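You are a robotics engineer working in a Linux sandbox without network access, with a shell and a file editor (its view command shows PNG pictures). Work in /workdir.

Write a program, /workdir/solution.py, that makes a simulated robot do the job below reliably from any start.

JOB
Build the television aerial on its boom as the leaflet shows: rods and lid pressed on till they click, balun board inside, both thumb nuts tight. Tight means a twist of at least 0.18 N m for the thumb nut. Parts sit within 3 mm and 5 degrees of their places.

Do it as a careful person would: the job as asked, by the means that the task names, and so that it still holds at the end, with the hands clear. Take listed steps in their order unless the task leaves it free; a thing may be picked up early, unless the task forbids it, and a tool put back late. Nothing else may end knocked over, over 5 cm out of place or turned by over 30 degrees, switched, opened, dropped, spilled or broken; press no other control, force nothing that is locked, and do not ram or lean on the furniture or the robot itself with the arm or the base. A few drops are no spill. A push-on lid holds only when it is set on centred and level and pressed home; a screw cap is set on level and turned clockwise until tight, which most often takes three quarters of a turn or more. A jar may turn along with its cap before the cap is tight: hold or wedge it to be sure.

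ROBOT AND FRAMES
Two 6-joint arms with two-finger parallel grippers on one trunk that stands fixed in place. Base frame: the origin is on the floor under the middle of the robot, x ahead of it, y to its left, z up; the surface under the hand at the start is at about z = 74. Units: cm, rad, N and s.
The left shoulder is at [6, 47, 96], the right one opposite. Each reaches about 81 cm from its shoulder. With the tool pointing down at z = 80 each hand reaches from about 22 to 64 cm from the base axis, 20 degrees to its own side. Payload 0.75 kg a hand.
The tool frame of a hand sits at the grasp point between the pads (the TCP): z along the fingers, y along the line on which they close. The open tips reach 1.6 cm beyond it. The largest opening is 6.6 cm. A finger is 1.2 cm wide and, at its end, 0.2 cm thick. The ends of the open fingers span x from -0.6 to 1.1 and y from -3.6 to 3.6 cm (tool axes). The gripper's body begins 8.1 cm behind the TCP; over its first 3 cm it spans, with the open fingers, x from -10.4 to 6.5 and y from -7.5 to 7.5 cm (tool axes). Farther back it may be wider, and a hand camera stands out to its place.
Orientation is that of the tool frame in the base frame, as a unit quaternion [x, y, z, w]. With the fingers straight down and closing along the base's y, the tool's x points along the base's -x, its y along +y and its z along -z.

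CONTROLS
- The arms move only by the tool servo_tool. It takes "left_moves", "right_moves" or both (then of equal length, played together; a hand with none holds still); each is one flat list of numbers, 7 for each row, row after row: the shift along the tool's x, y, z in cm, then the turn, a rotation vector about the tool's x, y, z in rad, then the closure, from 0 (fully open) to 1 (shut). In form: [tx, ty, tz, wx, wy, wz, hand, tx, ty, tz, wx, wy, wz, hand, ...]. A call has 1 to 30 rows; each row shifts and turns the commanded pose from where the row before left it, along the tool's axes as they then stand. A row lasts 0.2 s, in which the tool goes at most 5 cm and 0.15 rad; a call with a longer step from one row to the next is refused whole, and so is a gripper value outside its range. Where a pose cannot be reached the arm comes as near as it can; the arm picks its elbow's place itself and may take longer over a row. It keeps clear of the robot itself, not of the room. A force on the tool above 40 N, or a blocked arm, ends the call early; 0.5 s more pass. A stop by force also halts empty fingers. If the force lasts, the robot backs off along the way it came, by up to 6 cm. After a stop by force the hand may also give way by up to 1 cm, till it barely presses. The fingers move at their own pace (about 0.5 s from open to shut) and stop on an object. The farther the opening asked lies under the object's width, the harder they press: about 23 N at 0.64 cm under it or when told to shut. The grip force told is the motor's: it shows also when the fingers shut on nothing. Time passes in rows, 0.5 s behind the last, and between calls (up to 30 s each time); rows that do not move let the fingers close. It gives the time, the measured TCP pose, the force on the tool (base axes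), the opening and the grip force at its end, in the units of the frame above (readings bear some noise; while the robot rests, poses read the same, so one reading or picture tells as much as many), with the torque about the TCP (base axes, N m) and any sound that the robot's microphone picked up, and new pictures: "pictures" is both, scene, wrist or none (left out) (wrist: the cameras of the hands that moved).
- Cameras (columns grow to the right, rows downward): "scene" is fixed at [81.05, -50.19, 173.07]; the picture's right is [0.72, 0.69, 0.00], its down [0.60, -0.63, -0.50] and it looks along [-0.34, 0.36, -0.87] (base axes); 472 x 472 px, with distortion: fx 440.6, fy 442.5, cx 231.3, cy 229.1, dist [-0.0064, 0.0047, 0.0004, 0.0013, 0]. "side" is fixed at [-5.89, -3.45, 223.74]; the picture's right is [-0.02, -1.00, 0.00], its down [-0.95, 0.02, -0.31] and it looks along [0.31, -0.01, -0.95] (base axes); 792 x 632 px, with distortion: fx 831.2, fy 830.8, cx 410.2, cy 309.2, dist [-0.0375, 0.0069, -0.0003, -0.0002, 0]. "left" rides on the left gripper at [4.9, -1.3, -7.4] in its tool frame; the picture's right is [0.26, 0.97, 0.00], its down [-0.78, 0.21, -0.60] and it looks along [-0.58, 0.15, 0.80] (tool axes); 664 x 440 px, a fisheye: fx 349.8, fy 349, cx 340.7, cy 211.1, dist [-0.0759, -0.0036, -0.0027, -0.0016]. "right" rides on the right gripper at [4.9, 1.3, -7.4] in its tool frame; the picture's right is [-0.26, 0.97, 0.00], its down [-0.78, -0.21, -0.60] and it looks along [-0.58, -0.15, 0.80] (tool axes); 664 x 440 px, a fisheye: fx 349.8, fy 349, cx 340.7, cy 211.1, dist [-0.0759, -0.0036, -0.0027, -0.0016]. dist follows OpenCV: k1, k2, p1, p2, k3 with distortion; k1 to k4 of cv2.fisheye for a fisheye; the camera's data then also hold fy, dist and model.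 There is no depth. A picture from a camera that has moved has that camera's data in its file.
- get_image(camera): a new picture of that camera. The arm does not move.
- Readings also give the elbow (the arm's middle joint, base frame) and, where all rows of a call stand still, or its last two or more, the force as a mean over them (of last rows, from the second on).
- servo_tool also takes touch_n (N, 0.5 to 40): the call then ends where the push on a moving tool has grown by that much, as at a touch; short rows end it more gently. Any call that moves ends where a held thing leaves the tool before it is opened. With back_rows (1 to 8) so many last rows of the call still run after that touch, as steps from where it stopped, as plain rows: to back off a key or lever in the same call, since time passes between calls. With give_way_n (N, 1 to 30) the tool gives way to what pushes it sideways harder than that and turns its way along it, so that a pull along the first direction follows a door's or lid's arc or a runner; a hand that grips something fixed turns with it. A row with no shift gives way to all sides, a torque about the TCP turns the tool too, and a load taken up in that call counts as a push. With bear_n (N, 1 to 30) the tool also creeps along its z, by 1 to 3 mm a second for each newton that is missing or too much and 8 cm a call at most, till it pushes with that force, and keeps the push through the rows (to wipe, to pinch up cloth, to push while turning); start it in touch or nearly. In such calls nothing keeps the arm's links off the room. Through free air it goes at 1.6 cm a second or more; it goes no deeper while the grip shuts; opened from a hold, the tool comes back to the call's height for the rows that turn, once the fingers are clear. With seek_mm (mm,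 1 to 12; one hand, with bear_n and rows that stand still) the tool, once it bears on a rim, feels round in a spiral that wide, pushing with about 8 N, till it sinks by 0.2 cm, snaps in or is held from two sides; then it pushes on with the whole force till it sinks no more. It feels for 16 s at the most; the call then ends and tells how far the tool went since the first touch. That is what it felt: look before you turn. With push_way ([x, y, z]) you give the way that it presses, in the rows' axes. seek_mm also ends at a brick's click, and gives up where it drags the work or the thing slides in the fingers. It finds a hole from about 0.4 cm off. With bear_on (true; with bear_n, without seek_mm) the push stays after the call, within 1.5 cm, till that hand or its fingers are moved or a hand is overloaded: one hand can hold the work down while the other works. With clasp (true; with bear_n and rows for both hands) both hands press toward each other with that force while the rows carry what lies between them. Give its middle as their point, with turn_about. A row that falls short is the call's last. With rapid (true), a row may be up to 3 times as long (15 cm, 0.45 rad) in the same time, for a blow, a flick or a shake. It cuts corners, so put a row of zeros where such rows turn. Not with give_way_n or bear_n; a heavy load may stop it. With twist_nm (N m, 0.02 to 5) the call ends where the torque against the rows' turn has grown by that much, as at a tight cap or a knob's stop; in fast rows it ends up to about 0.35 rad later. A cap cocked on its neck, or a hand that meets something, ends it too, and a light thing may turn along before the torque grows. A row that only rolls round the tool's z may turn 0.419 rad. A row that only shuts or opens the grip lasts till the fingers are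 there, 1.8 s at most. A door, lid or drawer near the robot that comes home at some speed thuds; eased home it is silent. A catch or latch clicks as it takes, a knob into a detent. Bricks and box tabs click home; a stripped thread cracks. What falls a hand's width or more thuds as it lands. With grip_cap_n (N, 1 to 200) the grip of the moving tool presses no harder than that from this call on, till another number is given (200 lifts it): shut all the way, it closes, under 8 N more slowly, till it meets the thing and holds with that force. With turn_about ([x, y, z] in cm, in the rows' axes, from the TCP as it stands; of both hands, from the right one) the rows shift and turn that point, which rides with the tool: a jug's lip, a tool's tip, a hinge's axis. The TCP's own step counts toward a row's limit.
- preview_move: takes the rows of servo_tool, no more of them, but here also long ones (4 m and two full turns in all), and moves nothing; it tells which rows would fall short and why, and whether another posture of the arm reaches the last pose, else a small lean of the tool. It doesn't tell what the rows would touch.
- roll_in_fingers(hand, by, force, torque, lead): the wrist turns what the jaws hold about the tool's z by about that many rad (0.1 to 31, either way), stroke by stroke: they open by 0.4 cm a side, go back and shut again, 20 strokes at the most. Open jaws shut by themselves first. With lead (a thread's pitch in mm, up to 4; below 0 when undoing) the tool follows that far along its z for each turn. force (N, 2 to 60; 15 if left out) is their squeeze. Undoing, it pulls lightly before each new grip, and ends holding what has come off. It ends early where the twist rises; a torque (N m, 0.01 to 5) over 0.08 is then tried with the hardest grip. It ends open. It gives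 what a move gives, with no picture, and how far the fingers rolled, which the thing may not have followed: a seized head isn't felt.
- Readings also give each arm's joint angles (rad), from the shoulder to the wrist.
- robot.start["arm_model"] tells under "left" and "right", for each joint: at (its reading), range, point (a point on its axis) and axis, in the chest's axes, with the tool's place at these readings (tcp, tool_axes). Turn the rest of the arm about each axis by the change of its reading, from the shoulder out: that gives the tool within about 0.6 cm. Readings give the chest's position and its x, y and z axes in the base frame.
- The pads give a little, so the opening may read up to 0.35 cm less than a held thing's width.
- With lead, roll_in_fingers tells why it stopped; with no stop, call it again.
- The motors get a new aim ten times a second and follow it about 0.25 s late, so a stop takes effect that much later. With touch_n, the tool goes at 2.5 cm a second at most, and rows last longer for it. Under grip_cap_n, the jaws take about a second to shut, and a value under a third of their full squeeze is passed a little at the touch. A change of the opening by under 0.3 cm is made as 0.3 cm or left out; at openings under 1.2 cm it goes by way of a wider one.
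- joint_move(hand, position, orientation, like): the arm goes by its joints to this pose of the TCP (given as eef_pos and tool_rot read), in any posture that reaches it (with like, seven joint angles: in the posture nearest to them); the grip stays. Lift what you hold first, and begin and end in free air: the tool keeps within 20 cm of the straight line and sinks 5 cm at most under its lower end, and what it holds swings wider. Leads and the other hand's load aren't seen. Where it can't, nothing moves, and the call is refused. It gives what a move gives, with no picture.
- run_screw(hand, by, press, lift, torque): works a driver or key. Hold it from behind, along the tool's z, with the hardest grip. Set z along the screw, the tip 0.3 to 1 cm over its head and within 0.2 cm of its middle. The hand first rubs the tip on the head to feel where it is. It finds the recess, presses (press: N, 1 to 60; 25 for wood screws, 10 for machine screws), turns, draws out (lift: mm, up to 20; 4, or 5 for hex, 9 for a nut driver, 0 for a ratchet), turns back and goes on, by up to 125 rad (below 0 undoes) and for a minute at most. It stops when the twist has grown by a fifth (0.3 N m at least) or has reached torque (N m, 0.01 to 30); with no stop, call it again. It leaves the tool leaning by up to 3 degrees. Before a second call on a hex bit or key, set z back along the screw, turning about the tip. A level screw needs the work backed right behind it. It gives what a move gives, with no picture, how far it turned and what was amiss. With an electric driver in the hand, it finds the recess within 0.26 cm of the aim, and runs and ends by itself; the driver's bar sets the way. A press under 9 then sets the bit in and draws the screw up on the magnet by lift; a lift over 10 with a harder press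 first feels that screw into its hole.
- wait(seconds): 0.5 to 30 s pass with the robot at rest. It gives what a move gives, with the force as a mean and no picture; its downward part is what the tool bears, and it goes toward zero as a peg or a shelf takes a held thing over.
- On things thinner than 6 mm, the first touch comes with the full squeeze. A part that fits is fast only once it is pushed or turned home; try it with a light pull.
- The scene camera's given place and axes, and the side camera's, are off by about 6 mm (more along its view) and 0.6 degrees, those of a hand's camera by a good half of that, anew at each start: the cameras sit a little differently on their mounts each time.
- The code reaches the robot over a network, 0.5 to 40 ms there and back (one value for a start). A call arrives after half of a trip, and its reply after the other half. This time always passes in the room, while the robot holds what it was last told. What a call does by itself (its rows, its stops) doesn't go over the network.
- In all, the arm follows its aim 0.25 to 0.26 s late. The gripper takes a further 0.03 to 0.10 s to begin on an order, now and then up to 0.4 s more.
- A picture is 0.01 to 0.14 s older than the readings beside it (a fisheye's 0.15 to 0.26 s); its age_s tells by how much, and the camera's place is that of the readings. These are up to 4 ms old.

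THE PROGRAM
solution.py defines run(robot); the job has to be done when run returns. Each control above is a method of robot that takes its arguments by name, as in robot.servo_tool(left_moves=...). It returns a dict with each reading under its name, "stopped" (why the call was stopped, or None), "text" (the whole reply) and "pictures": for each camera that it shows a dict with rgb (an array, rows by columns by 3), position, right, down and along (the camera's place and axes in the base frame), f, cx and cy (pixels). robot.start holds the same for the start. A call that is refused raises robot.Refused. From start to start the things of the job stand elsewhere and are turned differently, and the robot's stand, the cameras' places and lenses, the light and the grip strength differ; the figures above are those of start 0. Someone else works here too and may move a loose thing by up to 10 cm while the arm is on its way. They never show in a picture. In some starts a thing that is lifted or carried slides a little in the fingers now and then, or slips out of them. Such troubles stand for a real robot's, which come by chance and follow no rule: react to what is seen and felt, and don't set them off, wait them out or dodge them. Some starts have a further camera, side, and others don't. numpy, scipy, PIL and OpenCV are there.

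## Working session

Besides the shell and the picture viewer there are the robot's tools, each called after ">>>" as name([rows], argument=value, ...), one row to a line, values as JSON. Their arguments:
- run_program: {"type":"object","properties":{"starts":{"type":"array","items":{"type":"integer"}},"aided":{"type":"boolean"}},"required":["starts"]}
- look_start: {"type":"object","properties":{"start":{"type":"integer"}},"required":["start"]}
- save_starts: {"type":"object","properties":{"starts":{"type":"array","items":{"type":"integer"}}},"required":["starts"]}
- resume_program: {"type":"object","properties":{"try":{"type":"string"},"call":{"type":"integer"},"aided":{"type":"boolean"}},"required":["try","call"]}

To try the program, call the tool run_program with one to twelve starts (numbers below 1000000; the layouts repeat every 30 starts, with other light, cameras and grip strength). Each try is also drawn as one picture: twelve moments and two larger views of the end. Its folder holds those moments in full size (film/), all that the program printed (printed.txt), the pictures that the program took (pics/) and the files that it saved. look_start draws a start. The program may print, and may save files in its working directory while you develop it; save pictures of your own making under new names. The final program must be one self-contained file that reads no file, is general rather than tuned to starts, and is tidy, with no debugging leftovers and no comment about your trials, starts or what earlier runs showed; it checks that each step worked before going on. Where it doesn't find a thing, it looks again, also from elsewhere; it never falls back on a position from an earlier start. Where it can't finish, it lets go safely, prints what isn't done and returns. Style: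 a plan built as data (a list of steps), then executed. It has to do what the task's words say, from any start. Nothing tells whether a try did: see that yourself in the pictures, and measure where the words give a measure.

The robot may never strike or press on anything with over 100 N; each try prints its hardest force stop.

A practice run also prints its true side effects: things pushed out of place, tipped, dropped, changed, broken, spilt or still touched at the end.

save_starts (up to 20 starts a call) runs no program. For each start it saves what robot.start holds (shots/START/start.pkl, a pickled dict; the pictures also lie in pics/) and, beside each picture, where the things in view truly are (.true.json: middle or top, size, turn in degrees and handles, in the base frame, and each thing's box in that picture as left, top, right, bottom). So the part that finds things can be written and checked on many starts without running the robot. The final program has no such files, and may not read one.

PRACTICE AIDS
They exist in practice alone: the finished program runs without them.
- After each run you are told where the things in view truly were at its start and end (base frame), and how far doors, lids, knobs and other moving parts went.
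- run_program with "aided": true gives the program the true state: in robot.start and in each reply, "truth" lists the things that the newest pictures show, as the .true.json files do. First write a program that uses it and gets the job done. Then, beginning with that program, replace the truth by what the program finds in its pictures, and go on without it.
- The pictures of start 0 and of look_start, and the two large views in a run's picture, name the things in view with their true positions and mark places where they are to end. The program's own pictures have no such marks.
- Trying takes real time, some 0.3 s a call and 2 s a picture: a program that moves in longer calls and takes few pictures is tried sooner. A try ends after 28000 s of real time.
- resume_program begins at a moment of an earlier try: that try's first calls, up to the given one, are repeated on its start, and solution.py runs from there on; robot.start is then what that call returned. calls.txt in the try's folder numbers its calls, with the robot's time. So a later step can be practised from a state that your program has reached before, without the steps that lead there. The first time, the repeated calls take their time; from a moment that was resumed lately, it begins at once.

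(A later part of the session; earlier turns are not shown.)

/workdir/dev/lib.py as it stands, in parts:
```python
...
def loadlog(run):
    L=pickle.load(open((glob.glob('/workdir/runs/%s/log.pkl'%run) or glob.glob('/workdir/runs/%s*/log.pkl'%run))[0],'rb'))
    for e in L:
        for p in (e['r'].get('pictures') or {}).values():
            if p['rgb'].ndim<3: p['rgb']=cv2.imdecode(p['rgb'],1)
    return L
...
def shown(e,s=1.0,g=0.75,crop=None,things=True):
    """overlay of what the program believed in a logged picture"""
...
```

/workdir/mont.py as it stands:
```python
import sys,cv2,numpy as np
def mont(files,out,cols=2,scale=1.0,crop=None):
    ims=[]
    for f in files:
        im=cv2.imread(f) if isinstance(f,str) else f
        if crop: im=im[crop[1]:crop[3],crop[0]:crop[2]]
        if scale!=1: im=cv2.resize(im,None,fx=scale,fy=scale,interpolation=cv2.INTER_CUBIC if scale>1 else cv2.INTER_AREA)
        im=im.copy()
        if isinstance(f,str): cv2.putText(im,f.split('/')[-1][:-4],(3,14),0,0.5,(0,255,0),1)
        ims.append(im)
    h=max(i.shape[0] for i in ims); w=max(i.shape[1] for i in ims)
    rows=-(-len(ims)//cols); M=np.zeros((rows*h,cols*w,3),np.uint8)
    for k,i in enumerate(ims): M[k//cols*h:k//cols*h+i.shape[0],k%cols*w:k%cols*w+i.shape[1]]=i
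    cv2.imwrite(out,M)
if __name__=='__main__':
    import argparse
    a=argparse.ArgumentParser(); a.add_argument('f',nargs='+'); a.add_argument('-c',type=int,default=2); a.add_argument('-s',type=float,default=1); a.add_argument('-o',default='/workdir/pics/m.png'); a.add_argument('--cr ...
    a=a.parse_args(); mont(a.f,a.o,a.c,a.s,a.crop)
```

```bash
cd /workdir && cat src/g_plan.py; cat dev/harness.py dev/main.py dev/lib.py dev/see.py dev/exp5.py
```

```text
# ------------------------------------------------------- free room and routes

MOST_LEAN, LONGEST_REACH, MAP_SIZE = 62 * DEG, 59.9, (260, 140)
MARGINS = 3.8, 2.4, 1.2
# Where a carry may begin or end: the part's pose, the space around it, and the (arm, grasp) that holds it already.
End = namedtuple('End', 'T around hand', defaults=[None])
Hop = namedtuple('Hop', 'arm grasp source target')
Chain = namedtuple('Chain', 'first hops cost')


def ground(p):
    """The height of the board or the table under points in the board's frame."""
    return np.where((np.abs(p[..., :2]) < BOARD_SIZE / 2).all(-1), 0, -BOARD_THICK)


class Space:
    """The room that the table, the leaflet behind the board and the given things (shape, pose) leave."""

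    def __init__(self, board, things):
        self.board, self.back = board, inv(board)
        self.cloud = np.vstack([carry(board, BOARD.edge)] + [carry(T, shape.cloud) for shape, T in things])

    def clearance(self, body, T, floor=True, most=1.5):
        p = carry(self.back @ T, body.corners)
        leaflet = (0.85 * (20 + 0.6 * p[:, 2] - p[:, 1]))[np.abs(p[:, 0]) < 37].min(initial=9)
        above = (p[:, 2] - ground(p)).min() + 0.15 if floor else 9
        return min(leaflet, above, body.clearance((self.cloud - T[:3, 3]) @ T[:3, :3], most))

    def arm_clearance(self, arm, q, T, width, most=1.5):
        hand, wrist = hand_solid(width), T[:3, 3] - HAND_LENGTH * T[:3, 2]
        room = self.clearance(hand, T, most=most)
        if wrist[2] < BOARD_TOP + 24:
            forearm, p = arm.links(q)[2][:3, 3] - wrist, self.cloud - wrist
            room = min(room, norm(p - np.outer(np.clip(p @ forearm / FOREARM ** 2, 0, 1), forearm)).min() - 4.5)
        if min(T[0, 3], wrist[0]) < 36 and T[2, 3] < 95:
            room = min(room, ROBOT_BODY.clearance(np.vstack(carry(np.array([T, arm.forward(q)]), hand.wires)), most + 1) - 0.8)
        return room

    def rooms(self, arm, q, T, width, load, most=1.5):
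        """The room around the arm, and around its load (shape, pose in the tool's frame)."""
        return np.array([self.arm_clearance(arm, q, T, width, most),
                         self.clearance(load[0], T @ load[1], most=most) if load else most])

    def free(self, arm, q, need, width, load=None):
        """Whether the arm and its load have the needed room in all these postures."""
        if np.isnan(q).any():
            return False
        tools, need = arm.tool_at(q), np.broadcast_to(need, (len(q), 2))
        return all((self.rooms(arm, q[i], tools[i], width, load, max(*need[i], 0) + 0.1) > need[i]).all()
                   for i in sorted(range(len(q)), key=lambda i: (i + 2) % 5))

    def speeds(self, arm, width, load, q):
        """How fast (cm a row) these postures may be passed: the less room, the slower."""
        rooms = [self.rooms(arm, joints, T, width, load, 4).min() for joints, T in zip(q, arm.tool_at(q))]
        return np.clip(1.3 * np.array(rooms), 1.4, FULL_SPEED)

    def ways_out(self, arm, T):
        home = unit((arm.shoulder - T[:3, 3]) * [1, 1, 0])
        return [unit(way) for way in (Z + 0.15 * home, Z - 2 * T[:3, 2], Z + home, Z - X, 0.4 * Z - X)]

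    def way_out(self, arm, T, width, load=None):
        """A direction in which the tool can leave this pose, or None."""
        steps = np.array([[1], [2], [4], [6.5], [9], [12]])
        need = np.minimum(self.rooms(arm, arm.joints_for(T), T, width, load), 0.35) + 0.07 * (steps - 1.2)
        return next((way for way in self.ways_out(arm, T)
                     if self.free(arm, arm.joints_for(shifted(T, steps * way)), need, width, load)), None)

    def route(self, arm, start, end, width, load=None):
        """Postures that lead from one posture to another, with as wide a margin as can be had, and no higher than needed."""
        ends = [(q, arm.tool_at(q)) for q in (start, end)]
        tight = [(T, self.rooms(arm, q, T, width, load, MARGINS[0])) for q, T in ends]

        def clear(a, b, margin, cap, slope):
            """Whether the way from a to b keeps the margin, which near the route's ends may be as small as it is there."""
            if np.isnan([a, b]).any():
                return False
            q, need = postures_between(a, b, 2.5), margin * np.array([1, 0.8])
            for T, room in tight:
                far, turned = gap(arm.tool_at(q), T)
                need = np.minimum(need, np.minimum(room, cap) - 0.1 + slope * np.maximum(far + 8 * turned - 1, 0)[:, None])
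            return self.free(arm, q, need, width, load)

        def exits(q, T):
            """Straight ways out of a posture, by the height that they reach."""
            found = [(T[2, 3], [q])]
            for way in self.ways_out(arm, T):
                knots = [q]
                for step in arm.joints_for(shifted(T, np.outer(np.arange(3, 28, 3), way))):
                    if not clear(knots[-1], step, 1.1, 0.35, 0.07):
                        break
                    knots = knots + [step]
                    found.append((T[2, 3] + 3 * (len(knots) - 1) * way[2], knots))
            return found

        if clear(start, end, MARGINS[0], MARGINS[0], 0.3):
            return [end]
        pairs = sorted(itertools.product(*(exits(*e) for e in ends)),
                       key=lambda p: len(p[0][1]) + len(p[1][1]) + 0.25 * abs(p[0][0] - p[1][0]))
        for margin in MARGINS:
            tried = Counter()
            for (za, out), (zb, back) in pairs:
                key = round(za / 3), round(zb / 3)
                tried[key] += 1
                if tried[key] < (2 if margin == MARGINS[0] else 4) and clear(out[-1], back[-1], margin, margin, 0.08 * margin):
                    return out[1:] + back[::-1]
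        return None

    @staticmethod
    def cells(p):
        """The index of points (board's frame) in a map of the work area."""
        return tuple(np.clip(p[..., k] / 0.5 + n / 2 + 0.5, 0, n - 1).astype(int) for k, n in enumerate(MAP_SIZE))

    def heights(self):
        p, heights = carry(self.back, self.cloud), np.zeros(MAP_SIZE, np.float32)
        np.maximum.at(heights, self.cells(p), p[:, 2])
        return cv2.dilate(heights, np.ones((3, 3), np.uint8))

    def overhead(self, points, T):
        """How high the lowest of the points, carried by each pose, lies above whatever is under it."""
        p = carry((self.back @ T).astype(np.float32), points)
        return (p[..., 2] - self.heights[self.cells(p)]).min(-1)

    def open_places(self, kind, arms, near, count):
        """Poses in which the part could lie on the board, clear of things and well within reach, with their costs."""
        x, y = (a.ravel() for a in np.meshgrid(np.arange(-40.5, 41, 1.5), np.arange(-13.5, 13, 1.5)))
        grid = np.column_stack([x, y, 0 * x])
        lying = np.concatenate([kind.attitudes(rest, 15) for rest in kind.rests])
        distance = 0.5 * cv2.distanceTransform((self.heights < 0.3).astype(np.uint8), cv2.DIST_L2, 5)
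        outline = carry(lying, kind.shape.cloud[np.unique((kind.shape.cloud / 2.5).round(), axis=0, return_index=True)[1]])
        room = distance[self.cells(grid[:, None, None] + outline)].min(-1)
        far = np.array([norm(carry(self.board, grid)[:, :2] - arm.shoulder[:2]) for arm in arms])
        cost = 0.4 * np.maximum(6.5 - distance[self.cells(grid)], 0) + 0.15 * np.maximum(far.min(0) - 52, 0)
        cost += 0.02 * norm(grid[:, None] - carry(self.back, near)).min(1) + 0.4 * (np.abs(y) > 12.5)
        cost = cost + 100 * (room.max(1) < 1.3)
        places, costs = [np.zeros((0, 4, 4))], [[]]
        for k in range(count):
            i = (cost + (k % 3 > 0) * 0.3 * np.maximum(far.max(0) - 56, 0)).argmin()
            if cost[i] < 100:
                fits = room[i] >= 1.3
                places.append(self.board @ shifted(lying[fits], grid[i]))
                costs.append(cost[i] + 1.5 * ramp(room[i, fits], 3, 1.3))
                cost[norm(grid - grid[i]) < (2.9 if count < 50 else 2)] += 100
        return np.concatenate(places), np.concatenate(costs)


def strain(arm, T):
    """How awkward these tool poses are for the arm; infinite where it cannot take them."""
    q = arm.joints_for(T)
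    reach = norm(T[..., :3, 3] - HAND_LENGTH * T[..., :3, 2] - arm.stand(arm.error)[:3] @ np.r_[arm.shoulder, 1])
    cost = 1.5 * (angle(T[..., :3, 2], -Z) / (45 * DEG)) ** 2 + 3 * ramp(reach, 55, 60) ** 2
    cost += 2 * ramp(np.minimum(q - JOINT_LOW, JOINT_HIGH - q).min(-1), 0.3, 0) + 0.1 * np.abs(q[..., 5])
    return np.where(np.isnan(cost) | (reach > LONGEST_REACH), np.inf, cost)


def swung(P, grasp, share=1):
    """The pose of a part that lay at P, once the fingers have turned it by this share of the grasp's skew."""
    pinch = carry(P @ grasp.T, FINGERTIP)
    return shifted(turn(Z, share * grasp.skew) @ shifted(P, -pinch), pinch)


def makeshift_grasps(arms, kind, source, most):
    """The few best holds on a bare rod that can be had where the part lies."""
    P, found = source.T, []
    grasps = [g._replace(skew=skew * DEG, penalty=g.penalty + abs(skew) / 8) for g in kind.grasps
              if g.penalty >= MAKESHIFT and -(P @ g.T)[2, 2] > np.cos(MOST_LEAN)
              for skew in (range(-48, 49, 12) if abs((P @ g.T)[2, 1]) < 0.3 else [0])]
    if not grasps:
        return []
    tools = P @ np.array([g.T for g in grasps])
    pinches = carry(tools, FINGERTIP)
    tools = shifted(turn(Z, np.array([g.skew for g in grasps])) @ shifted(tools, -pinches), pinches)

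    def fitting(grasp, T):
        """The grasp with an opening that passes the rod, where there is room for that and for the rod's swing."""
        for opening in (2.2, 3.0, 4.0) if grasp.skew else [grasp.opening]:
            if source.around.clearance(hand_solid(opening), T) < 0.2:
                return None
            if hand_solid(opening).clearance(carry(inv(T) @ P, kind.shape.cloud)) > (0.3 if grasp.skew else 0):
                swing = [swung(P, grasp, share) for share in (0.5, 1) if grasp.skew]
                if all(source.around.clearance(kind.shape, raised(S, 0.1), floor=False) > 0.2 for S in swing):
                    return grasp._replace(opening=opening)
                return None

    for arm in arms:
        cost = strain(arm, tools) + [g.penalty for g in grasps]
        found += itertools.islice(filter(None, (fitting(grasps[i], tools[i]) for i in cost.argsort()[:np.isfinite(cost).sum()])), most)
    return found


def plan_hops(arms, kind, sources, goals, space, shunned=(), spots=24, budget=400):
    """The cheapest chain of carries that takes a part from one of the sources to one of the goals, or else just aside.

    In between, the part is set down on the board to be taken anew. Places and holds form a graph, whose links are
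    checked for room only when a chain uses them."""
    ends, first, fixed = sources + goals, len(sources), len(sources) + len(goals)
    places, toll = space.open_places(kind, arms, np.array([end.T[:3, 3] for end in ends]), spots)
    places, toll = np.concatenate([[end.T for end in ends], places]), np.r_[np.zeros(fixed), toll / 2]
    is_goal = (np.arange(len(places)) >= first) & (np.arange(len(places)) < fixed)
    grasps = [g for g in kind.grasps if g.penalty < MAKESHIFT]
    owner = [-1] * len(grasps)
    for k, source in enumerate(sources):
        grasps += [source.hand[1]] if source.hand else makeshift_grasps(arms, kind, source, spots // first)
        owner += [k] * (len(grasps) - len(owner))
    held, owner = np.array([g.T for g in grasps]), np.array(owner)
    limit = np.where(is_goal[:, None], [(g.lean or -1) * DEG for g in grasps], MOST_LEAN)
    allowed = -places[:, 2, :3] @ held[:, :3, 2].T > np.where(limit < 0, 2, np.cos(limit))
    for k, source in enumerate(sources):
        allowed[k] = (owner == k) | allowed[k] & (owner < 0) & (source.hand is None)
    at, by = np.nonzero(allowed)
    tools, keep = places[at] @ held[by], at < fixed
    for i in np.flatnonzero(owner[by] == at):
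        tools[i] = swung(places[at[i]], grasps[by[i]]) @ held[by[i]]
    for opening in {g.opening for g in grasps}:
        these = np.array([g.opening == opening for g in grasps])[by]
        keep[these] |= space.overhead(hand_solid(opening).corners, tools[these]) > 0.25
    at, by, tools = at[keep], by[keep], tools[keep]
    base = 5 + toll[at] + np.array([g.penalty for g in grasps])[by] / 2
    cost = np.array([base + strain(arm, tools) * np.where(is_goal[at], 2, 1) for arm in arms])
    if sources[0].hand:
        cost[:, at == 0] = [[5 if arm is sources[0].hand[0] else np.inf] for arm in arms]
    side, link = np.nonzero(np.isfinite(cost))
    size = len(places) + len(arms) * len(grasps)
    graph = csr_matrix((cost[side, link], (at[link], len(places) + side * len(grasps) + by[link])), shape=(size, size))

    def parts(node):
        k, g = divmod(node - len(places), len(grasps))
        return arms[k], grasps[g]

    def extra_cost(place, node):
        """What a link costs on top for want of room."""
        if place < first and sources[place].hand:
            return 0
        arm, grasp = parts(node)
        P = swung(places[place], grasp, place < first)
        T, load = P @ grasp.T, (kind.shape, inv(grasp.T))
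        around = ends[place].around if place < fixed else space
        opening = min(grasp.opening, grasp.width + 0.8) if is_goal[place] else grasp.opening
        q = arm.joints_for(np.array([T, T @ pose(-2.5 * Z)]))
        if np.isnan(q).any() or not around.free(arm, q[1:], 0.25, opening):
            return np.inf
        room = around.arm_clearance(arm, q[0], T, opening)
        if room < 0.2 or place >= fixed and around.clearance(kind.shape, raised(P, 0.1), floor=False) < 0.8:
            return np.inf
        if (around.way_out(arm, T @ pose(-2.5 * Z), opening) is None
                or around.way_out(arm, raised(T, kind.gates[0] + 0.4 if is_goal[place] else 0), grasp.width, load) is None):
            return np.inf
        return 4 * ramp(room, 0.5, 0.2) + 6 * sum(a is arm and max(gap(S, T)) < 0.5 for a, S in shunned)

    checked = set()
    for _ in range(budget):
        far, before, _ = dijkstra(graph, False, range(first), True, min_only=True, limit=200)
        targets = far[first:fixed if goals else len(places)]
        if not np.isfinite(targets).any():
            return None
        chain = [first + targets.argmin()]
        while chain[0] >= first:
            chain.insert(0, before[chain[0]])
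        links = [(min(pair), max(pair)) for pair in zip(chain, chain[1:])]
        fresh = [link for link in sorted(links) if link not in checked]
        if not fresh:
            hops = [Hop(*parts(node), places[a], places[b]) for a, node, b in zip(chain[::2], chain[1::2], chain[2::2])]
            return Chain(chain[0], hops, far[chain[-1]])
        for link in fresh:
            checked.add(link)
            graph[link] += extra_cost(*link)
    return None


def plan_harder(*problem, **options):
    return plan_hops(*problem, **options) or plan_hops(*problem, **options, spots=80, budget=800)


# ---- development harness
import pickle, time, io, os, traceback
np.set_printoptions(suppress=True, linewidth=200, precision=2)
class Rec:
    """robot proxy that logs every call"""
    def __init__(s, robot):
        s._r = robot; s.start = robot.start; s.Refused = robot.Refused; s.log = [dict(call='start', args={}, r=robot.start, notes=[])]; s.offset = 0; s.states = {}; s.limit = 2200
    def __getattr__(s, name):
        f = getattr(s._r, name)
        def g(**kw):
            if s.log[-1]['r'].get('t', 0) > s.limit: raise SystemExit('time cap')
            t = time.time(); r = f(**kw); s.log.append(dict(call=name, args=kw, r=r, notes=[], real=time.time() - t)); return r
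        return g
    @property
    def n(s): return s.offset + len(s.log) - 1
    def note(s, **kw): s.log[-1]['notes'].append(kw)
    def say(s, *a): s.note(say=' '.join(str(x) for x in a))
    def save(s):
        L = []
        for e in s.log:
            r = dict(e['r']); 
            if r.get('pictures'): r['pictures'] = {k: dict(p, rgb=cv2.imencode('.png', p['rgb'])[1]) for k, p in r['pictures'].items()}
            L.append(dict(e, r=r))
        pickle.dump(L, open('log.pkl', 'wb')); pickle.dump(s.states, open('states.pkl', 'wb'))
        with open('trace.txt', 'w') as f:
            for i, e in enumerate(s.log):
                r = e['r']
                if r.get('stopped'): f.write('%d %.0f STOP %s\n' % (i + s.offset, r.get('t', 0), r['stopped']))
                for k in r:
                    if 'sound' in k or 'hear' in k: f.write('%d %.0f SOUND %s %s\n' % (i + s.offset, r.get('t', 0), k, r[k]))
                for n in e['notes']:
                    if 'say' in n: f.write('%d %.0f %s\n' % (i + s.offset, r.get('t', 0), n['say']))
REC = None
KIND = {k.name: k for k in KINDS}
def snapshot(b):
    return pickle.loads(pickle.dumps(dict(arms=[{k: v for k, v in a.__dict__.items() if k not in ('robot', 'reply')} for a in b.arms], board=b.bench.board,
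        parts=[dict(p.__dict__, kind=p.kind.name) for p in b.bench.parts], active=b.active and b.arms.index(b.active),
        held=b.held and b.bench.parts.index(b.held), hold=b.hold)))
def restore(robot, s):
    b = Builder.__new__(Builder); b.robot, b.plan, b.shunned = robot, PLAN, []
    b.wanted = {kind: sum(len(step.seats) for step in PLAN if step.kind is kind) for kind in KINDS}
    b.arms = []
    for d in s['arms']:
        a = Arm.__new__(Arm); a.__dict__.update(pickle.loads(pickle.dumps(d))); a.robot, a.reply = robot, getattr(robot, 'start', None); b.arms.append(a)
    b.bench = Bench(s['board'])
    for d in s['parts']:
        p = Part(KIND[d['kind']], d['T']); p.__dict__.update(dict(d, kind=p.kind)); b.bench.parts.append(p)
    b.active = None if s['active'] is None else b.arms[s['active']]
    b.held = None if s['held'] is None else b.bench.parts[s['held']]; b.hold = s['hold']
    return b
def hook(cls, name, before=None, after=None):
    static = isinstance(cls.__dict__[name], staticmethod); f = getattr(cls, name)
    def g(*a, **kw):
        c = before(*a, **kw) if before and REC else None
        r = f(*a, **kw)
        if after and REC: after(r, c, *a, **kw)
        return r
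    setattr(cls, name, staticmethod(g) if static else g)
def mm(d): return '[%s|%s]' % (' '.join('%.1f' % (10 * x) for x in d[:3]), ' '.join('%.1f' % (x / DEG) for x in d[3:]))
def lean(T): return int(angle(T[:3, 2], -Z) / DEG)
def keep(b, **kw): REC.states[REC.n] = dict(snapshot(b), **kw)
def _pick(b, part, hop): REC.say('PICK', part.kind.name, hop.arm.side, 'at', part.T[:2, 3].round(), 'lean', lean(part.T @ hop.grasp.T), lean(hop.target @ hop.grasp.T), 'w', hop.grasp.width, 'to', hop.target[:3, 3].round())
def _reg(r, c, bench, arm, view, others=(), seed=0):
    if others: REC.note(view=arm.side, camera=view.camera, things=[(p.kind.name, p.T) for p in bench.parts], board=bench.board, seat=arm.seat, q=view.q); d = log6(inv(c) @ view.camera); (norm(d[:3]) > .3 or norm(d[3:]) > .6 * DEG) and REC.say('  reg', int(r), mm(d))
def _exact(r, c, bench, part, view):
    f = refine(part.kind, part.T, [view], bench.board, bench.things(part)); REC.note(part=(part.kind.name, part.T)); REC.say('  exact', r, mm(log6(inv(c) @ part.T)), 'sup %.2f fill %.2f n %d' % (f.support, f.fill, f.edges))
def _hold(r, c, arm, view, kind, hold):
    REC.note(hold=(kind.name, hold if r is None else r.T), hold0=hold); REC.say('  hold', None if r is None else mm(log6(inv(pose(FINGERTIP)) @ r.T @ inv(hold) @ pose(FINGERTIP))) + ' sup %.2f fill %.2f n %d' % (r.support, r.fill, r.edges), 'w', arm.width)
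def _settle(r, c, arm, T, *a, **k): REC.note(settle=(REC.n - c, log6(inv(T) @ arm.tool)))
hook(Builder, 'pick', _pick); hook(Builder, 'advance', lambda b, step: keep(b, at='advance'))
hook(Builder, 'check_hold', lambda b, arm: keep(b, at='hold'))
hook(Bench, 'register', lambda bench, arm, view, *a, **k: arm.camera_at(view.q), _reg)
hook(Bench, 'place_exactly', lambda bench, part, view: part.T, _exact); hook(Bench, 'find_hold', None, _hold)
hook(Arm, 'settle', lambda *a, **k: REC.n, _settle)
hook(Bench, 'take_stock', None, lambda r, c, bench, *a, **k: REC.say('stock', len(bench.parts)))
hook(Bench, 'calibrate', None, lambda r, c, bench, arm, views: REC.say('calibrated', arm.side, int(r), len(views), arm.error[:3], arm.error[ZEROS] / DEG))
_print = print
def print(*a):
    REC.say(*a) if REC else _print(*a)
def harness(robot, main, resume=None):
    global REC
    REC = Rec(robot)
    try:
        if resume:
            REC.offset = resume[1]; main(restore(REC, pickle.load(open('/workdir/runs/%s/states.pkl' % resume[0], 'rb'))[resume[1]]))
        else: main(REC)
    except BaseException: REC.say(traceback.format_exc()); _print(traceback.format_exc()[-600:])
    finally: REC.save()
_run = run
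def run(robot): harness(robot, _run)
import sys,glob,json; sys.path.append('/workdir')
for _f in sorted(glob.glob('/workdir/src/*.py'))+['/workdir/dev/harness.py']: exec(compile(open(_f).read(),_f,'exec'))
from mont import mont
def loadlog(run):
    L=pickle.load(open((glob.glob('/workdir/runs/%s/log.pkl'%run) or glob.glob('/workdir/runs/%s*/log.pkl'%run))[0],'rb'))
    for e in L:
        for p in (e['r'].get('pictures') or {}).values():
            if p['rgb'].ndim<3: p['rgb']=cv2.imdecode(p['rgb'],1)
    return L
def loadstart(k): return pickle.load(open('/workdir/shots/%d/start.pkl'%k,'rb'))
def truth(k):
    T={}
    for c in('scene','side','left','right'):
        for t in json.load(open('/workdir/shots/%d/pics/000_%s.true.json'%(k%30,c)))['things']: T[json.dumps({a:b for a,b in t.items() if 'box' not in a},sort_keys=True)]=t
    return list(T.values())
def big(rgb,s=2,g=0.75): return cv2.resize((255*(rgb[:,:,::-1]/255.)**g).astype(np.uint8),None,fx=s,fy=s,interpolation=cv2.INTER_CUBIC)
def dots(im,uv,s,col=(0,255,0),r=6):
    for u in (np.asarray(uv)+0.5)*s-0.5:
        if np.abs(u).max()<5000: cv2.circle(im,(int(round(u[0]*8)),int(round(u[1]*8))),r,col,-1,cv2.LINE_AA,3)
    return im
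def commands(L):
    """per entry: side, q before, q after, command before, command after, rows"""
    K={s:Kinematics(L[0]['r'],s) for s in('left','right')}; C={s:K[s].read_pose(L[0]['r']) for s in K}; Q={s:K[s].inverse(C[s]) for s in K}; out=[]
    for i,e in enumerate(L):
        for s in K:
            c0=K[s].inverse(C[s]); n=0
            if e['call']=='joint_move' and e['args']['hand']==s: C[s]=pose(e['args']['position'],Rotation.from_quat(e['args']['orientation']).as_matrix()); n=-1
            elif s+'_moves' in e['args']:
                for r in np.reshape(e['args'][s+'_moves'],(-1,7)): C[s]=C[s]@exp6(r[:6]); n+=1
            if n:
                q=K[s].inverse(K[s].read_pose(e['r'])); out.append(dict(i=i,side=s,q0=Q[s],q=q,c0=c0,c=K[s].inverse(C[s]),n=n,F=e['r'][s+'_ft_force'],M=e['r'][s+'_wrist_torque'],K=K[s])); Q[s]=q
    return out
def logviews(L):
    out=[]
    for p,e in zip(L,L[1:]):
        for n in e['notes']:
            if 'view' in n:
                s=n['view']; v=View(e['r']['pictures'][s]); v.side=s; v.width=p['r'][s+'_width']; v.reply=p['r']; v.wild=n.get('wild'); out.append(v)
    return out
def overlay(v,things,s=1.0,g=0.7,col=(0,255,0),im=None,camera=None):
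    if im is None: im=big(v.rgb,s,g)
    cam=Belief(v.camera if camera is None else camera); S=[Sight(v,cam,sh,Belief(T)) for sh,T in things]
    for x in S: dots(im,edge_points(x,S)[3],s,col)
    return im
def shown(e,s=1.0,g=0.75,crop=None,things=True):
    """overlay of what the program believed in a logged picture"""
    N={}
    for n in e['notes']: N.update(n)
    side=N.get('view') or list(e['r']['pictures'])[0]; v=View(e['r']['pictures'][side]); im=big(v.rgb,s,g)
    if 'camera' in N and things:
        th=[(BOARD,N['board']),(BOOM,N['board'])]+[(KIND[k].shape,T) for k,T in N['things'] if not('hold' in N and norm(T[:3,3]-N['camera'][:3,3])<14 and k==N['hold'][0] and T[2,3]>76.3)]
        overlay(v,th,s,im=im,camera=N['camera'])
        if 'part' in N: overlay(v,[(KIND[N['part'][0]].shape,N['part'][1])],s,col=(0,255,255),im=im,camera=N['camera'])
        if 'hold' in N: overlay(v,[(KIND[N['hold'][0]].shape,N['hold'][1])],s,col=(255,0,255),im=im,camera=N['seat'])
    if crop: im=im[int(crop[1]*s):int(crop[3]*s),int(crop[0]*s):int(crop[2]*s)]
    return im
# see.py RUN call,call,... [scale] [cols] [crop x0,y0,x1,y1] [raw]
exec(open('/workdir/dev/lib.py').read())
L=loadlog(sys.argv[1]); off=int(os.environ.get('OFF',0)); s=float(sys.argv[3]) if len(sys.argv)>3 else 1
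crop=list(map(int,sys.argv[5].split(','))) if len(sys.argv)>5 and ',' in sys.argv[5] else None
ims=[]
for i in map(int,sys.argv[2].split(',')):
    im=shown(L[i-off],s,crop=crop,things='raw' not in sys.argv).copy(); cv2.putText(im,str(i),(5,20),0,0.6,(255,255,255),2); ims.append(im)
mont(ims,'/workdir/pics/m.png',int(sys.argv[4]) if len(sys.argv)>4 else 2)
def run(robot):
    def main(b):
        arm = b.active; seat = b.seats(PLAN[3])[0]; b.check_hold(arm)
        T = b.lower(arm, seat, [1.4]); b.lean_on(arm, T, seat, 2)
        def say(*a): print(*a, 'h %.2f' % b.height(arm, seat), 'q6 %.3f' % arm.q[5], 'lag %.3f' % (arm.command[5] - arm.q[5]), 'M', arm.torque[2], 'F', arm.force, 'w', arm.width, arm.reply['right_grip_force'], arm.reply['stopped'], arm.reply.get('heard'))
        def roll(a, step=.4, **o):
            n = int(np.ceil(abs(a) / step)); r = arm.servo(np.tile([0, 0, 0, 0, 0, a / n], (n, 1)), **o); arm.command[5] += a * arm.sign
            if r['stopped']: arm.command[5] = arm.q[5]
            return r['stopped']
        def regrip(a):
            n = int(np.ceil(abs(a) / .4)); c = 1 - 3.4 / 6.6
            arm.take(robot.servo_tool(right_moves=[0] * 6 + [c] + [0, 0, 0, 0, 0, a / n, c] * n + [0] * 6 + [c] + [0] * 6 + [1])); arm.command[5] += a
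        roll(2.4, .3); say('first'); arm.press(arm.tool, 0, b.hold[:3, 3])
        for k in range(14):
            regrip(-2.3 - arm.command[5])
            s = roll(4.71, .4 if k < 4 else .2, twist_nm=0.1); say('turn', k, 't', arm.reply['t'])
            if s: break
        if arm.q[5] > 2: regrip(-1.5)
        for k in range(12):
            roll(0.04); say('more', k)
        arm.set_opening(3.4); say('open'); arm.lose_step(); b.held.T = seat; b.held.fitted = True; b.let_go(arm, 3.4)
        b.bench.look(arm)
    harness(robot, main, ('016_start4', 111))
```

```bash
cd /workdir && cat dev/dry.py dev/dr.sh dev/stub.py dev/det2.py dev/tr.py; ls runs; head -40 survey.txt; du -sh runs; df -h /workdir | tail -1
```

```text
# dry run: kinematic robot, true layout, perfect perception
__name__='x'; exec(open('/workdir/dev/plantest.py').read())
class Robot:
    class Refused(Exception): pass
    def __init__(s,k):
        s.start=loadstart(k); s.r=dict(s.start); s.K={h:Kinematics(s.start,h) for h in('left','right')}; s.T={h:s.K[h].read_pose(s.start) for h in s.K}; s.t=0; s.w={h:6.6 for h in s.K}
    def rep(s):
        r=dict(s.r,t=s.t,heard='snap',**{h+'_mean force':[0,0,0] for h in s.T})
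        for h in s.T:
            q=s.K[h].inverse(s.T[h]); q=q+SAG*s.K[h].loads(q); T=s.K[h].forward(q); r[h+'_width']=s.w[h]
            r[h+'_eef_pos']=T[:3,3].tolist(); r[h+'_tool_rot']=Rotation.from_matrix(T[:3,:3]).as_quat().tolist(); r[h+'_joint angles']=np.insert(q,2,0).tolist()
        return r
    def servo_tool(s,**kw):
        for h in s.T:
            if h+'_moves' in kw:
                R=np.reshape(kw[h+'_moves'],(-1,7)); assert 0<len(R)<=30 and np.isfinite(R).all(); s.t+=0.2*len(R)+0.5
                for r in R: assert np.linalg.norm(r[:3])<=5 and (np.linalg.norm(r[3:6])<=0.15 or norm(r[:5])==0) and 0<=r[6]<=1,r; s.T[h]=s.T[h]@exp6(r[:6])
                s.w[h]=max(6.6*(1-r[6]),W[0] if r[6]==1 else 0)
        return s.rep()
    def joint_move(s,hand,position,orientation,like=None): s.T[hand]=pose(position,Rotation.from_quat(orientation).as_matrix()); s.t+=.7; return s.rep()
    def roll_in_fingers(s,**kw): return s.rep()
    def get_image(s,camera): return dict(pictures={camera:s.start['pictures'][camera]})
refine=lambda kind,T,*a,**k:Find(T,1,1,1); H=[]; FRICTION=FRICTION*0; W=[0]
hook(Builder,'pick'); _p=Builder.pick
def pick(b,part,hop): H.append(part.kind.name[0]+hop.arm.side[0].upper()+'%d%d'%(lean(part.T@hop.grasp.T)/10+.5,lean(hop.target@hop.grasp.T)/10+.5)+('m' if hop.grasp.width<1 else '')+('s%d'%round(hop.grasp.skew/DEG) if hop.grasp.skew else '')+('*' if hop.target[2,3]>78 else '')); W[0]=hop.grasp.width; _p(b,part,hop)
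Builder.pick=pick
Bench.calibrate=lambda *a:0; Bench.picture=staticmethod(lambda arm:arm.stand_still()); Bench.look=lambda s,arm,view=None,held=None:view or arm.stand_still(); Bench.sightings=lambda s,v,spots:0*spots[:,0]; Bench.place_exactly=lambda *a:True; Bench.find_hold=staticmethod(lambda arm,view,kind,hold:Find(hold,1,1,1))
for k in map(int,sys.argv[1:]):
    B,P=layout(k); find_board=lambda v:(B,1)
    def stock(s,*a): s.parts=[Part(p[0],p[1]) for p in P]; return []
    Bench.take_stock=stock; r=Robot(k); t=time.time(); out=[]; print=lambda *a:out.append(' '.join(map(str,a))) if isinstance(a[0],str) and a[0] not in('seen','above','down','below','press','FITTED','at','rolled','felt') else 0
    run(r); _print(k,'sim %.0f cpu %.0f'%(r.t,time.time()-t),len(H),' '.join(H),[o[:90] for o in out[:2]+out[2:][-1:]],flush=True); H.clear()
export OMP_NUM_THREADS=1; cd /workdir; echo "$@" | tr ' ' '\n' | xargs -P 2 -n 1 python3 dev/dry.py 2>&1 | sort -n
import sys,runpy,pickle,numpy as np,os
os.chdir('/tmp'); G=runpy.run_path('/workdir/solution.py'); Rotation=G['Rotation']
class Robot:
    class Refused(Exception): pass
    def __init__(s,k):
        s.start=pickle.load(open('/workdir/shots/%d/start.pkl'%k,'rb')); s.r=dict(s.start); s.K={h:G['Kinematics'](s.start,h) for h in('left','right')}; s.T={h:s.K[h].read_pose(s.start) for h in s.K}; s.t=0
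    def rep(s):
        r=dict(s.r,pictures={},t=s.t)
        for h in s.T: r[h+'_eef_pos']=s.T[h][:3,3].tolist(); r[h+'_tool_rot']=Rotation.from_matrix(s.T[h][:3,:3]).as_quat().tolist()
        return r
    def servo_tool(s,**kw):
        for h in s.T:
            if h+'_moves' in kw:
                R=np.reshape(kw[h+'_moves'],(-1,7)); assert len(R)<=30 and np.isfinite(R).all(); s.t+=0.2*len(R)+0.5
                for r in R: assert np.linalg.norm(r[:3])<=5 and np.linalg.norm(r[3:6])<=0.15,r; s.T[h]=s.T[h]@G['exp6'](r[:6])
        return s.rep()
    def joint_move(s,hand,position,orientation,like=None): s.T[hand]=G['pose'](position,Rotation.from_quat(orientation).as_matrix()); return s.rep()
    def get_image(s,camera): return dict(pictures={camera:s.start['pictures'][camera]})
for k in sys.argv[1:]:
    r=Robot(int(k)); G['run'](r); print('time',r.t)
__name__='x'; exec(open('/workdir/dev/plantest.py').read())
WANT={REFLECTOR:1,DIPOLE:1,LID:1,BALUN:1,NUT:2,SHORT_ROD:4,LONG_ROD:4}
def survey_of(run,n=6):
    L=loadlog(run); S=L[0]['r']; B,sc=find_board(View(S['pictures']['scene'])); bench=Bench(B); views=[]
    class R: start=S
    for s in('left','right'):
        arm=Arm(R,s); W=[]
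        for e in L[1:]:
            if s in (e['r'].get('pictures') or {}) and len(W)<n and not any('view' in x for x in e['notes']):
                arm.take(e['r']); v=View(e['r']['pictures'][s]); v.q,v.opening=arm.q,arm.width; W.append(v)
        bench.calibrate(arm,W); views+=W
    return bench,views
if sys.argv[0].endswith('det2.py'):
  for run in sys.argv[1:]:
    k=int(glob.glob('/workdir/runs/%s*'%run)[0].split('start')[1]); t=time.time(); bench,views=survey_of(run); B=bench.board
    t1=time.time(); bench.take_stock(views,WANT); print(k,'t %.1f %.1f'%(t1-t,time.time()-t1),len(bench.parts))
    B0,P=layout(k); W=B0@inv(B)
    for kind,T,_ in P:
        c=lambda T:carry(T,kind.shape.centre); p=min((p for p in bench.parts if p.kind is kind),key=lambda p:norm(c(T)-c(W@p.T)),default=None)
        d=99 if p is None else norm(c(W@p.T)-c(T)); a=0 if p is None else min(gap(W@p.T@turn(Z,2*np.pi*i/kind.folds),T)[1] for i in range(kind.folds))
        if d>0.3 or a>6*DEG and (kind is not NUT or angle(T[:3,2],(W@p.T)[:3,2])>.2):
            f=refine(kind,inv(W)@T,views,B,bench.things(p if d<2 else None)); print('  %-12s'%kind.name,carry(inv(B0)@T,kind.shape.centre).round(),'%.2f %3.0f'%(d,a/DEG),'at truth: sup %.2f fill %.2f n %d'%(f.support,f.fill,f.edges))
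    mont([overlay(v,bench.things()[1:],0.75) for v in views],'/workdir/pics/m.png',4)
# tr.py RUN [from] [to] [-q]: compact trace
import sys,re,glob
a=[x for x in sys.argv[1:] if x!='-q']; lo=int(a[1]) if len(a)>1 else 0; hi=int(a[2]) if len(a)>2 else 10**6; last=''
for f in sorted(glob.glob('/workdir/runs/%s/trace.txt'%a[0]) or glob.glob('/workdir/runs/%s*/trace.txt'%a[0])):
    print('==',f.split('/')[-2])
    for l in open(f):
        l=re.sub(r'np.float64\((-?\d+\.\d{0,2})\d*\)',r'\1',l.rstrip()).replace('-0.0','0').replace('0.0 ','0 '); w=l.split()
        if w and w[0].isdigit() and not lo<=int(w[0])<=hi: continue
        if len(w)>2 and w[2]=='stock' and w[2:]==last: continue
        last=w[2:]
        if '-q' in sys.argv and len(w)>2 and (w[2] in('PICK','above','below','press','reg','calibrated','SOUND','FITTED','stroke') and ':' not in l or w[2] in('exact','hold') and w[3] not in('False','None')): continue
        print(l[:260])
002_start1
004_start0
005_start0
006_start0
007_start0
007_start3
007_start6
007_start7
008_start0
008_start3
008_start6
008_start7
009_start0
010_start11
011_start11
012_start11
013_start1
013_start11
014_start0
015_start0
016_start0
016_start4
017_start4
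018_start4
--- 0 [('scene', (472, 472), [81.05, -50.19, 173.07]), ('side', (632, 792), [-5.89, -3.45, 223.74])] [27.93, 7.74, 105.56] [29.34, -19.74, 110.88] [-0.02, -0.01, 95.98]
   aerial boo [46.0, -2.5, 80.0] [55.2, 8.0, 10.5] -90.0 0 [74.8, 85.3] 
   balun boar [37.0, 32.7, 75.9] [3.5, 4.3, 2.2] 122.0 0 [74.8, 77.0] 
   blue job b [46.0, -2.5, 74.4] [90.0, 34.0, 0.8] -90.0 0 [74.0, 74.8] 
   dipole     [55.0, 36.2, 76.2] [8.2, 22.6, 2.8] 119.0 0 [74.8, 77.6] 
   dipole lid [34.2, 23.5, 76.1] [5.0, 5.8, 2.6] 21.0 0 [74.8, 77.4] 
   long direc [56.7, -47.1, 75.7] [1.8, 14.8, 3.1] 77.0 90 [74.8, 76.6] 
   long direc [57.7, -2.8, 75.7] [1.8, 14.8, 3.1] 143.0 90 [74.8, 76.6] 
   long direc [59.7, -18.5, 76.3] [1.8, 14.8, 3.1] 0.0 0 [74.8, 77.9] 
   long direc [60.9, 16.0, 75.7] [1.8, 14.8, 3.1] -5.0 90 [74.8, 76.6] 
   reflector  [49.0, -37.3, 80.2] [6.7, 24.0, 10.9] -90.0 0 [74.8, 85.7] 
   short dire [31.9, -9.2, 75.7] [1.8, 12.5, 3.1] -96.0 90 [74.8, 76.6] 
   short dire [33.6, -24.9, 75.7] [1.8, 12.5, 3.1] 88.0 90 [74.8, 76.6] 
   short dire [33.7, -45.4, 75.7] [1.8, 12.5, 3.1] -176.0 90 [74.8, 76.6] 
   short dire [34.0, 10.0, 75.7] [1.8, 12.5, 3.1] 65.0 90 [74.8, 76.6] 
   thumb nut  [32.1, -5.1, 76.1] [2.6, 2.6, 3.4] -141.0 90 [74.8, 77.4] 
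   thumb nut  [33.8, -13.5, 76.1] [2.6, 2.6, 3.4] 64.0 90 [74.8, 77.4] 
--- 1 [('scene', (472, 472), [-31.87, 120.71, 191.26]), ('side', (632, 792), [6.88, 10.05, 184.54])] [32.86, 12.94, 98.92] [32.47, -13.91, 98.95] [-0.01, -0.0, 96.0]
   aerial boo [46.0, 2.5, 80.0] [55.2, 8.0, 10.5] -90.0 0 [74.8, 85.3] 
   balun boar [35.0, 33.8, 75.9] [3.5, 4.3, 2.2] -96.0 0 [74.8, 77.0] 
   blue job b [46.0, 2.5, 74.4] [90.0, 34.0, 0.8] -90.0 0 [74.0, 74.8] 
   dipole     [50.5, 36.9, 76.2] [8.2, 22.6, 2.8] -90.0 0 [74.8, 77.6] 
   dipole lid [29.3, 27.2, 76.1] [5.0, 5.8, 2.6] 90.0 0 [74.8, 77.4] 
   long direc [50.5, -41.8, 75.7] [1.8, 14.8, 3.1] 82.0 90 [74.8, 76.6] 
   long direc [54.2, -4.6, 75.7] [1.8, 14.8, 3.1] -176.0 90 [74.8, 76.6] 
   long direc [59.7, 4.5, 76.3] [1.8, 14.8, 3.1] 0.0 0 [74.8, 77.9] 
   long direc [61.0, 21.5, 75.7] [1.8, 14.8, 3.1] -7.0 90 [74.8, 76.6] 
   reflector  [49.0, -32.3, 80.2] [6.7, 24.0, 10.9] -90.0 0 [74.8, 85.7] 
   short dire [27.5, 3.7, 75.3] [1.8, 12.5, 3.1] -180.0 75 [73.8, 76.9] 
   short dire [30.8, 17.3, 75.7] [1.8, 12.5, 3.1] 46.0 90 [74.8, 76.6] 
   short dire [34.8, -41.9, 75.7] [1.8, 12.5, 3.1] -90.0 90 [74.8, 76.6] 
   short dire [38.1, -5.3, 75.7] [1.8, 12.5, 3.1] 177.0 90 [74.8, 76.6] 
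   thumb nut  [29.8, -29.1, 76.1] [2.6, 2.6, 3.4] 97.0 90 [74.8, 77.4] 
   thumb nut  [39.0, -21.8, 76.1] [2.6, 2.6, 3.4] -71.0 90 [74.8, 77.4] 
--- 2 [('scene', (472, 472), [14.36, 88.49, 195.34]), ('side', (632, 792), [16.56, 8.39, 190.91])] [33.32, 11.82, 98.88] [42.55, -26.64, 101.5] [-0.01, 0.01, 96.0]
   aerial boo [46.0, 2.5, 80.0] [55.2, 8.0, 10.5] -90.0 0 [74.8, 85.3] 
   balun boar [30.9, 48.2, 75.8] [3.5, 4.3, 2.2] -38.0 15 [74.0, 77.5] 
   blue job b [46.0, 2.5, 74.4] [90.0, 34.0, 0.8] -90.0 0 [74.0, 74.8] 
   dipole     [50.5, 36.9, 76.2] [8.2, 22.6, 2.8] -90.0 0 [74.8, 77.6] 
   dipole lid [43.8, 48.2, 76.0] [5.0, 5.8, 2.6] -161.0 12 [74.0, 78.0] 
607M	runs
/dev/vda        252G  2.3G   79G   3% /
```

View /workdir/start0/pics/000_side.png

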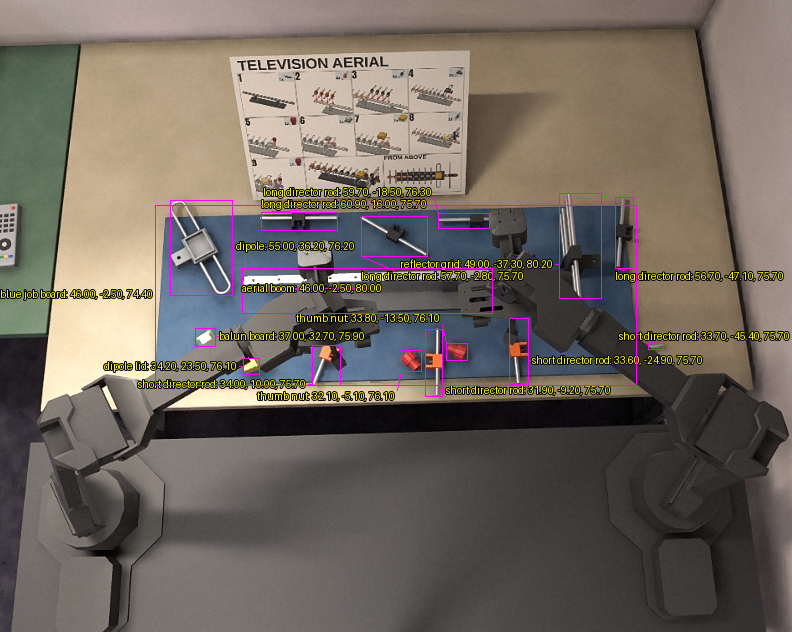

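```bash
cd /workdir && cat dev/plantest.py | head -24; sed -i "s#sorted(glob.glob('/workdir/src/\*.py'))#sorted(glob.glob(__import__('os').environ.get('SRC','/workdir/src')+'/*.py'))#" dev/lib.py && head -3 dev/lib.py && rm -rf /tmp/src1 && cp -r src /tmp/src1 && (export OMP_NUM_THREADS=1 SRC=/tmp/src1; nohup sh -c 'for k in 1 3 4 5 8 9 10 12 13 14 15 16 17 18 19 20 21 22 23 24 25 26 28 29; do python3 dev/dry.py $k; done' > /tmp/dry1.txt 2>&1 &) ; python3 dev/tr.py 018_start4 | cut -c1-200 | head -50
```

```text
exec(open('/workdir/dev/lib.py').read())
NAME={'reflector grid':REFLECTOR,'dipole':DIPOLE,'dipole lid':LID,'balun board':BALUN,'thumb nut':NUT,'short director rod':SHORT_ROD,'long director rod':LONG_ROD}
def layout(k):
    tr=truth(k); b=[t for t in tr if 'job board' in t['name']][0]; B=shifted(turn(Z,b['yaw']*DEG),b['centre']+0.4*Z); parts=[]
    for t in tr:
        if t['name'] not in NAME: continue
        kind=NAME[t['name']]; tilt=t['tilt']; yaw=t['yaw']*DEG
        if 45<tilt<135:
            if kind is NUT: yaw+=np.pi
            elif 'rod' in kind.name and tilt==90: yaw+=3.5*DEG
            R=turn(Z,yaw)@turn(Y,np.pi/2)
        else: R=turn(Z,yaw)@turn(Y,np.pi*(tilt>135))
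        c=np.array(t['centre']); T=shifted(R,c-carry(R,kind.shape.centre)); T=raised(T,max(0,-(lambda p:(p[:,2]-ground(p)).min())(carry(inv(B)@T,kind.shape.corners))))
        parts.append([kind,T,False])
    return B,parts
def steps():
    return [(SHORT_ROD,[(x,0,BOOM_TOP-1.4) for x in HOLES[:4]]),(LONG_ROD,[(x,0,BOOM_TOP-1.4) for x in HOLES[4:]]),(DIPOLE,[(12.5,0,7.4)]),(NUT,[(17,0,9.16)]),(BALUN,[(12.5,0,9.1)]),(LID,[(12.5,0,9.47)]),(REFLECTOR,[(21.4,0,3.4)]),(NUT,[(25.7,0,9.3)])]
if __name__=='__main__':
  t=time.time(); print([(k.name,len(k.grasps),len(k.shape.cloud)) for k in KINDS],time.time()-t)
  show=lambda hops:','.join(h.arm.side[0].upper()+'%d'%round(angle((h.source@h.grasp.T)[:3,2],-Z)/DEG/10)+'%d'%round(angle((h.target@h.grasp.T)[:3,2],-Z)/DEG/10)+('m' if h.grasp.width<1 else '')+('s%d'%round(h.grasp.skew/DEG) if h.grasp.skew else '') for h in hops)
  for k in map(int,sys.argv[1:]):
    B,parts=layout(k); S=loadstart(k); arms=[Kinematics(S,s) for s in('left','right')]; out=''; t0=time.time(); n=0
    sp=lambda but=None,more=[]: Space(B,[(BOOM,B)]+[(p[0].shape,p[1]) for p in parts if p is not but]+more)
    ST=steps(); built=lambda i:[(kd.shape,B@pose(p)) for kd,ps in ST[:i] for p in ps]
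import sys,glob,json; sys.path.append('/workdir')
for _f in sorted(glob.glob(__import__('os').environ.get('SRC','/workdir/src')+'/*.py'))+['/workdir/dev/harness.py']: exec(compile(open(_f).read(),_f,'exec'))
from mont import mont
== 018_start4
112 229   hold [0.7 0.1 0.4|0.1 -0.4 0] sup 0.88 fill 0.86 n 64 w 2.41
114 231 above [0 0.1 17.4|0 0.2 -0.1]
115 232 below [0.3 0.6 11.4|0.4 0.3 0] [-0.7 -0.3  4.1]
116 236 felt [0.2 0.4 9.4|0.1 -0.2 0.2] [ 2.4  2.  -0.5]
117 237 press 2 [0.4 -0.6 7.4|-0.1 -0.3 0.2] [-1.96, -1.34, 3.26]
118 239 first h 0.67 q6 2.289 lag 0.016 M 0.08 F [-1.7 -0.4  1.5] w 2.41 23.5 None None
120 249 turn 0 t 249.2 h 0.37 q6 2.396 lag 0.014 M 0.06 F [2.8 1.6 2.3] w 2.44 22.6 None None
121 259 turn 1 t 258.6 h 0.29 q6 2.399 lag 0.011 M 0.06 F [ 0.7  0.4 -0.4] w 2.43 22.7 None None
122 267 turn 2 t 267.4 h 0.26 q6 2.396 lag 0.014 M 0.06 F [-1.6 -1.   2.2] w 2.43 23.1 None None
123 275 turn 3 t 275.1 h 0.20 q6 2.396 lag 0.014 M 0.07 F [3.1 0.3 0.7] w 2.43 22.8 None None
124 286 turn 4 t 285.7 h 0.15 q6 2.395 lag 0.015 M 0.11 F [0.7 0.4 0.5] w 2.42 23.1 None None
125 297 turn 5 t 297.4 h 0.08 q6 2.395 lag 0.015 M 0.07 F [ 0.8 -0.9  0.7] w 2.42 23.0 None None
126 308 turn 6 t 308.2 h 0.07 q6 2.395 lag 0.015 M 0.12 F [ 0.2 -0.6  0.4] w 2.42 22.8 None None
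127 316 STOP stopped in row 13 (right hand): the torque grew by the amount asked; the commanded pose is now the measured one
127 316 turn 7 t 316.5 h 0.09 q6 0.087 lag 0.000 M -0.19 F [1.1 1.6 1. ] w 2.42 23.3 stopped in row 13 (right hand): the torque grew by the amount asked; the commanded pose is now the measured one Non
128 317 more 0 h 0.07 q6 0.101 lag 0.026 M 0.24 F [2.  0.6 1.3] w 2.41 23.4 None None
129 318 more 1 h 0.07 q6 0.137 lag 0.031 M 0.27 F [-0.3 -0.4 -0.5] w 2.41 22.8 None None
130 319 more 2 h 0.09 q6 0.182 lag 0.025 M 0.25 F [-2.3 -1.2  0.2] w 2.41 22.9 None None
131 319 more 3 h 0.09 q6 0.214 lag 0.034 M 0.33 F [ 0.5 -1.5 -0.5] w 2.41 22.5 None None
132 320 more 4 h 0.09 q6 0.254 lag 0.033 M 0.35 F [-0.6 -0.3 -0.1] w 2.42 22.9 None None
133 321 more 5 h 0.07 q6 0.284 lag 0.043 M 0.43 F [1.4 0.1 2.6] w 2.42 22.9 None None
134 322 more 6 h 0.09 q6 0.331 lag 0.036 M 0.43 F [-1.  -0.8  0.5] w 2.42 22.9 None None
135 322 more 7 h 0.07 q6 0.375 lag 0.033 M 0.42 F [2.1 0.7 3.5] w 2.42 23.0 None None
136 323 more 8 h 0.07 q6 0.405 lag 0.042 M 0.43 F [ 1.1 -1.   0.9] w 2.43 22.9 None None
137 324 more 9 h 0.07 q6 0.449 lag 0.038 M 0.45 F [ 0.6 -0.8  0.5] w 2.43 23.1 None None
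138 324 more 10 h 0.07 q6 0.499 lag 0.028 M 0.38 F [ 0.  -1.3  2.4] w 2.46 22.4 None None
139 325 more 11 h 0.07 q6 0.530 lag 0.037 M 0.42 F [2.6 1.7 2. ] w 2.46 22.8 None None
140 326 open h 0.06 q6 0.546 lag 0.021 M 0.02 F [ 3.   1.3 -0.4] w 3.46 0 None None
```

```bash
cd /workdir && export OMP_NUM_THREADS=1 && cat > dev/multi.py <<'E'
# multi.py RUN:call,call RUN:call ... [s=scale] [c=cols] [raw] [crop=x0,y0,x1,y1]
exec(open('/workdir/dev/lib.py').read())
O=dict(a.split('=') for a in sys.argv[1:] if '=' in a); ims=[]
for a in sys.argv[1:]:
    if ':' not in a: continue
    run,calls=a.split(':'); L=loadlog(run); off=int(O.get('off',0))
    for i in map(int,calls.split(',')):
        im=shown(L[i-off],float(O.get('s',1)),crop='crop' in O and list(map(int,O['crop'].split(','))),things='raw' not in sys.argv).copy(); cv2.putText(im,'%s %d'%(run,i),(5,20),0,0.5,(255,255,255),2); ims.append(im)
mont(ims,'/workdir/pics/m.png',int(O.get('c',2)))
E
python3 dev/multi.py 016_start0:195,317,477 016_start4:196 013_start1:101,154 013_start11:230 raw c=3 s=0.8
```

```text
(no output)
```

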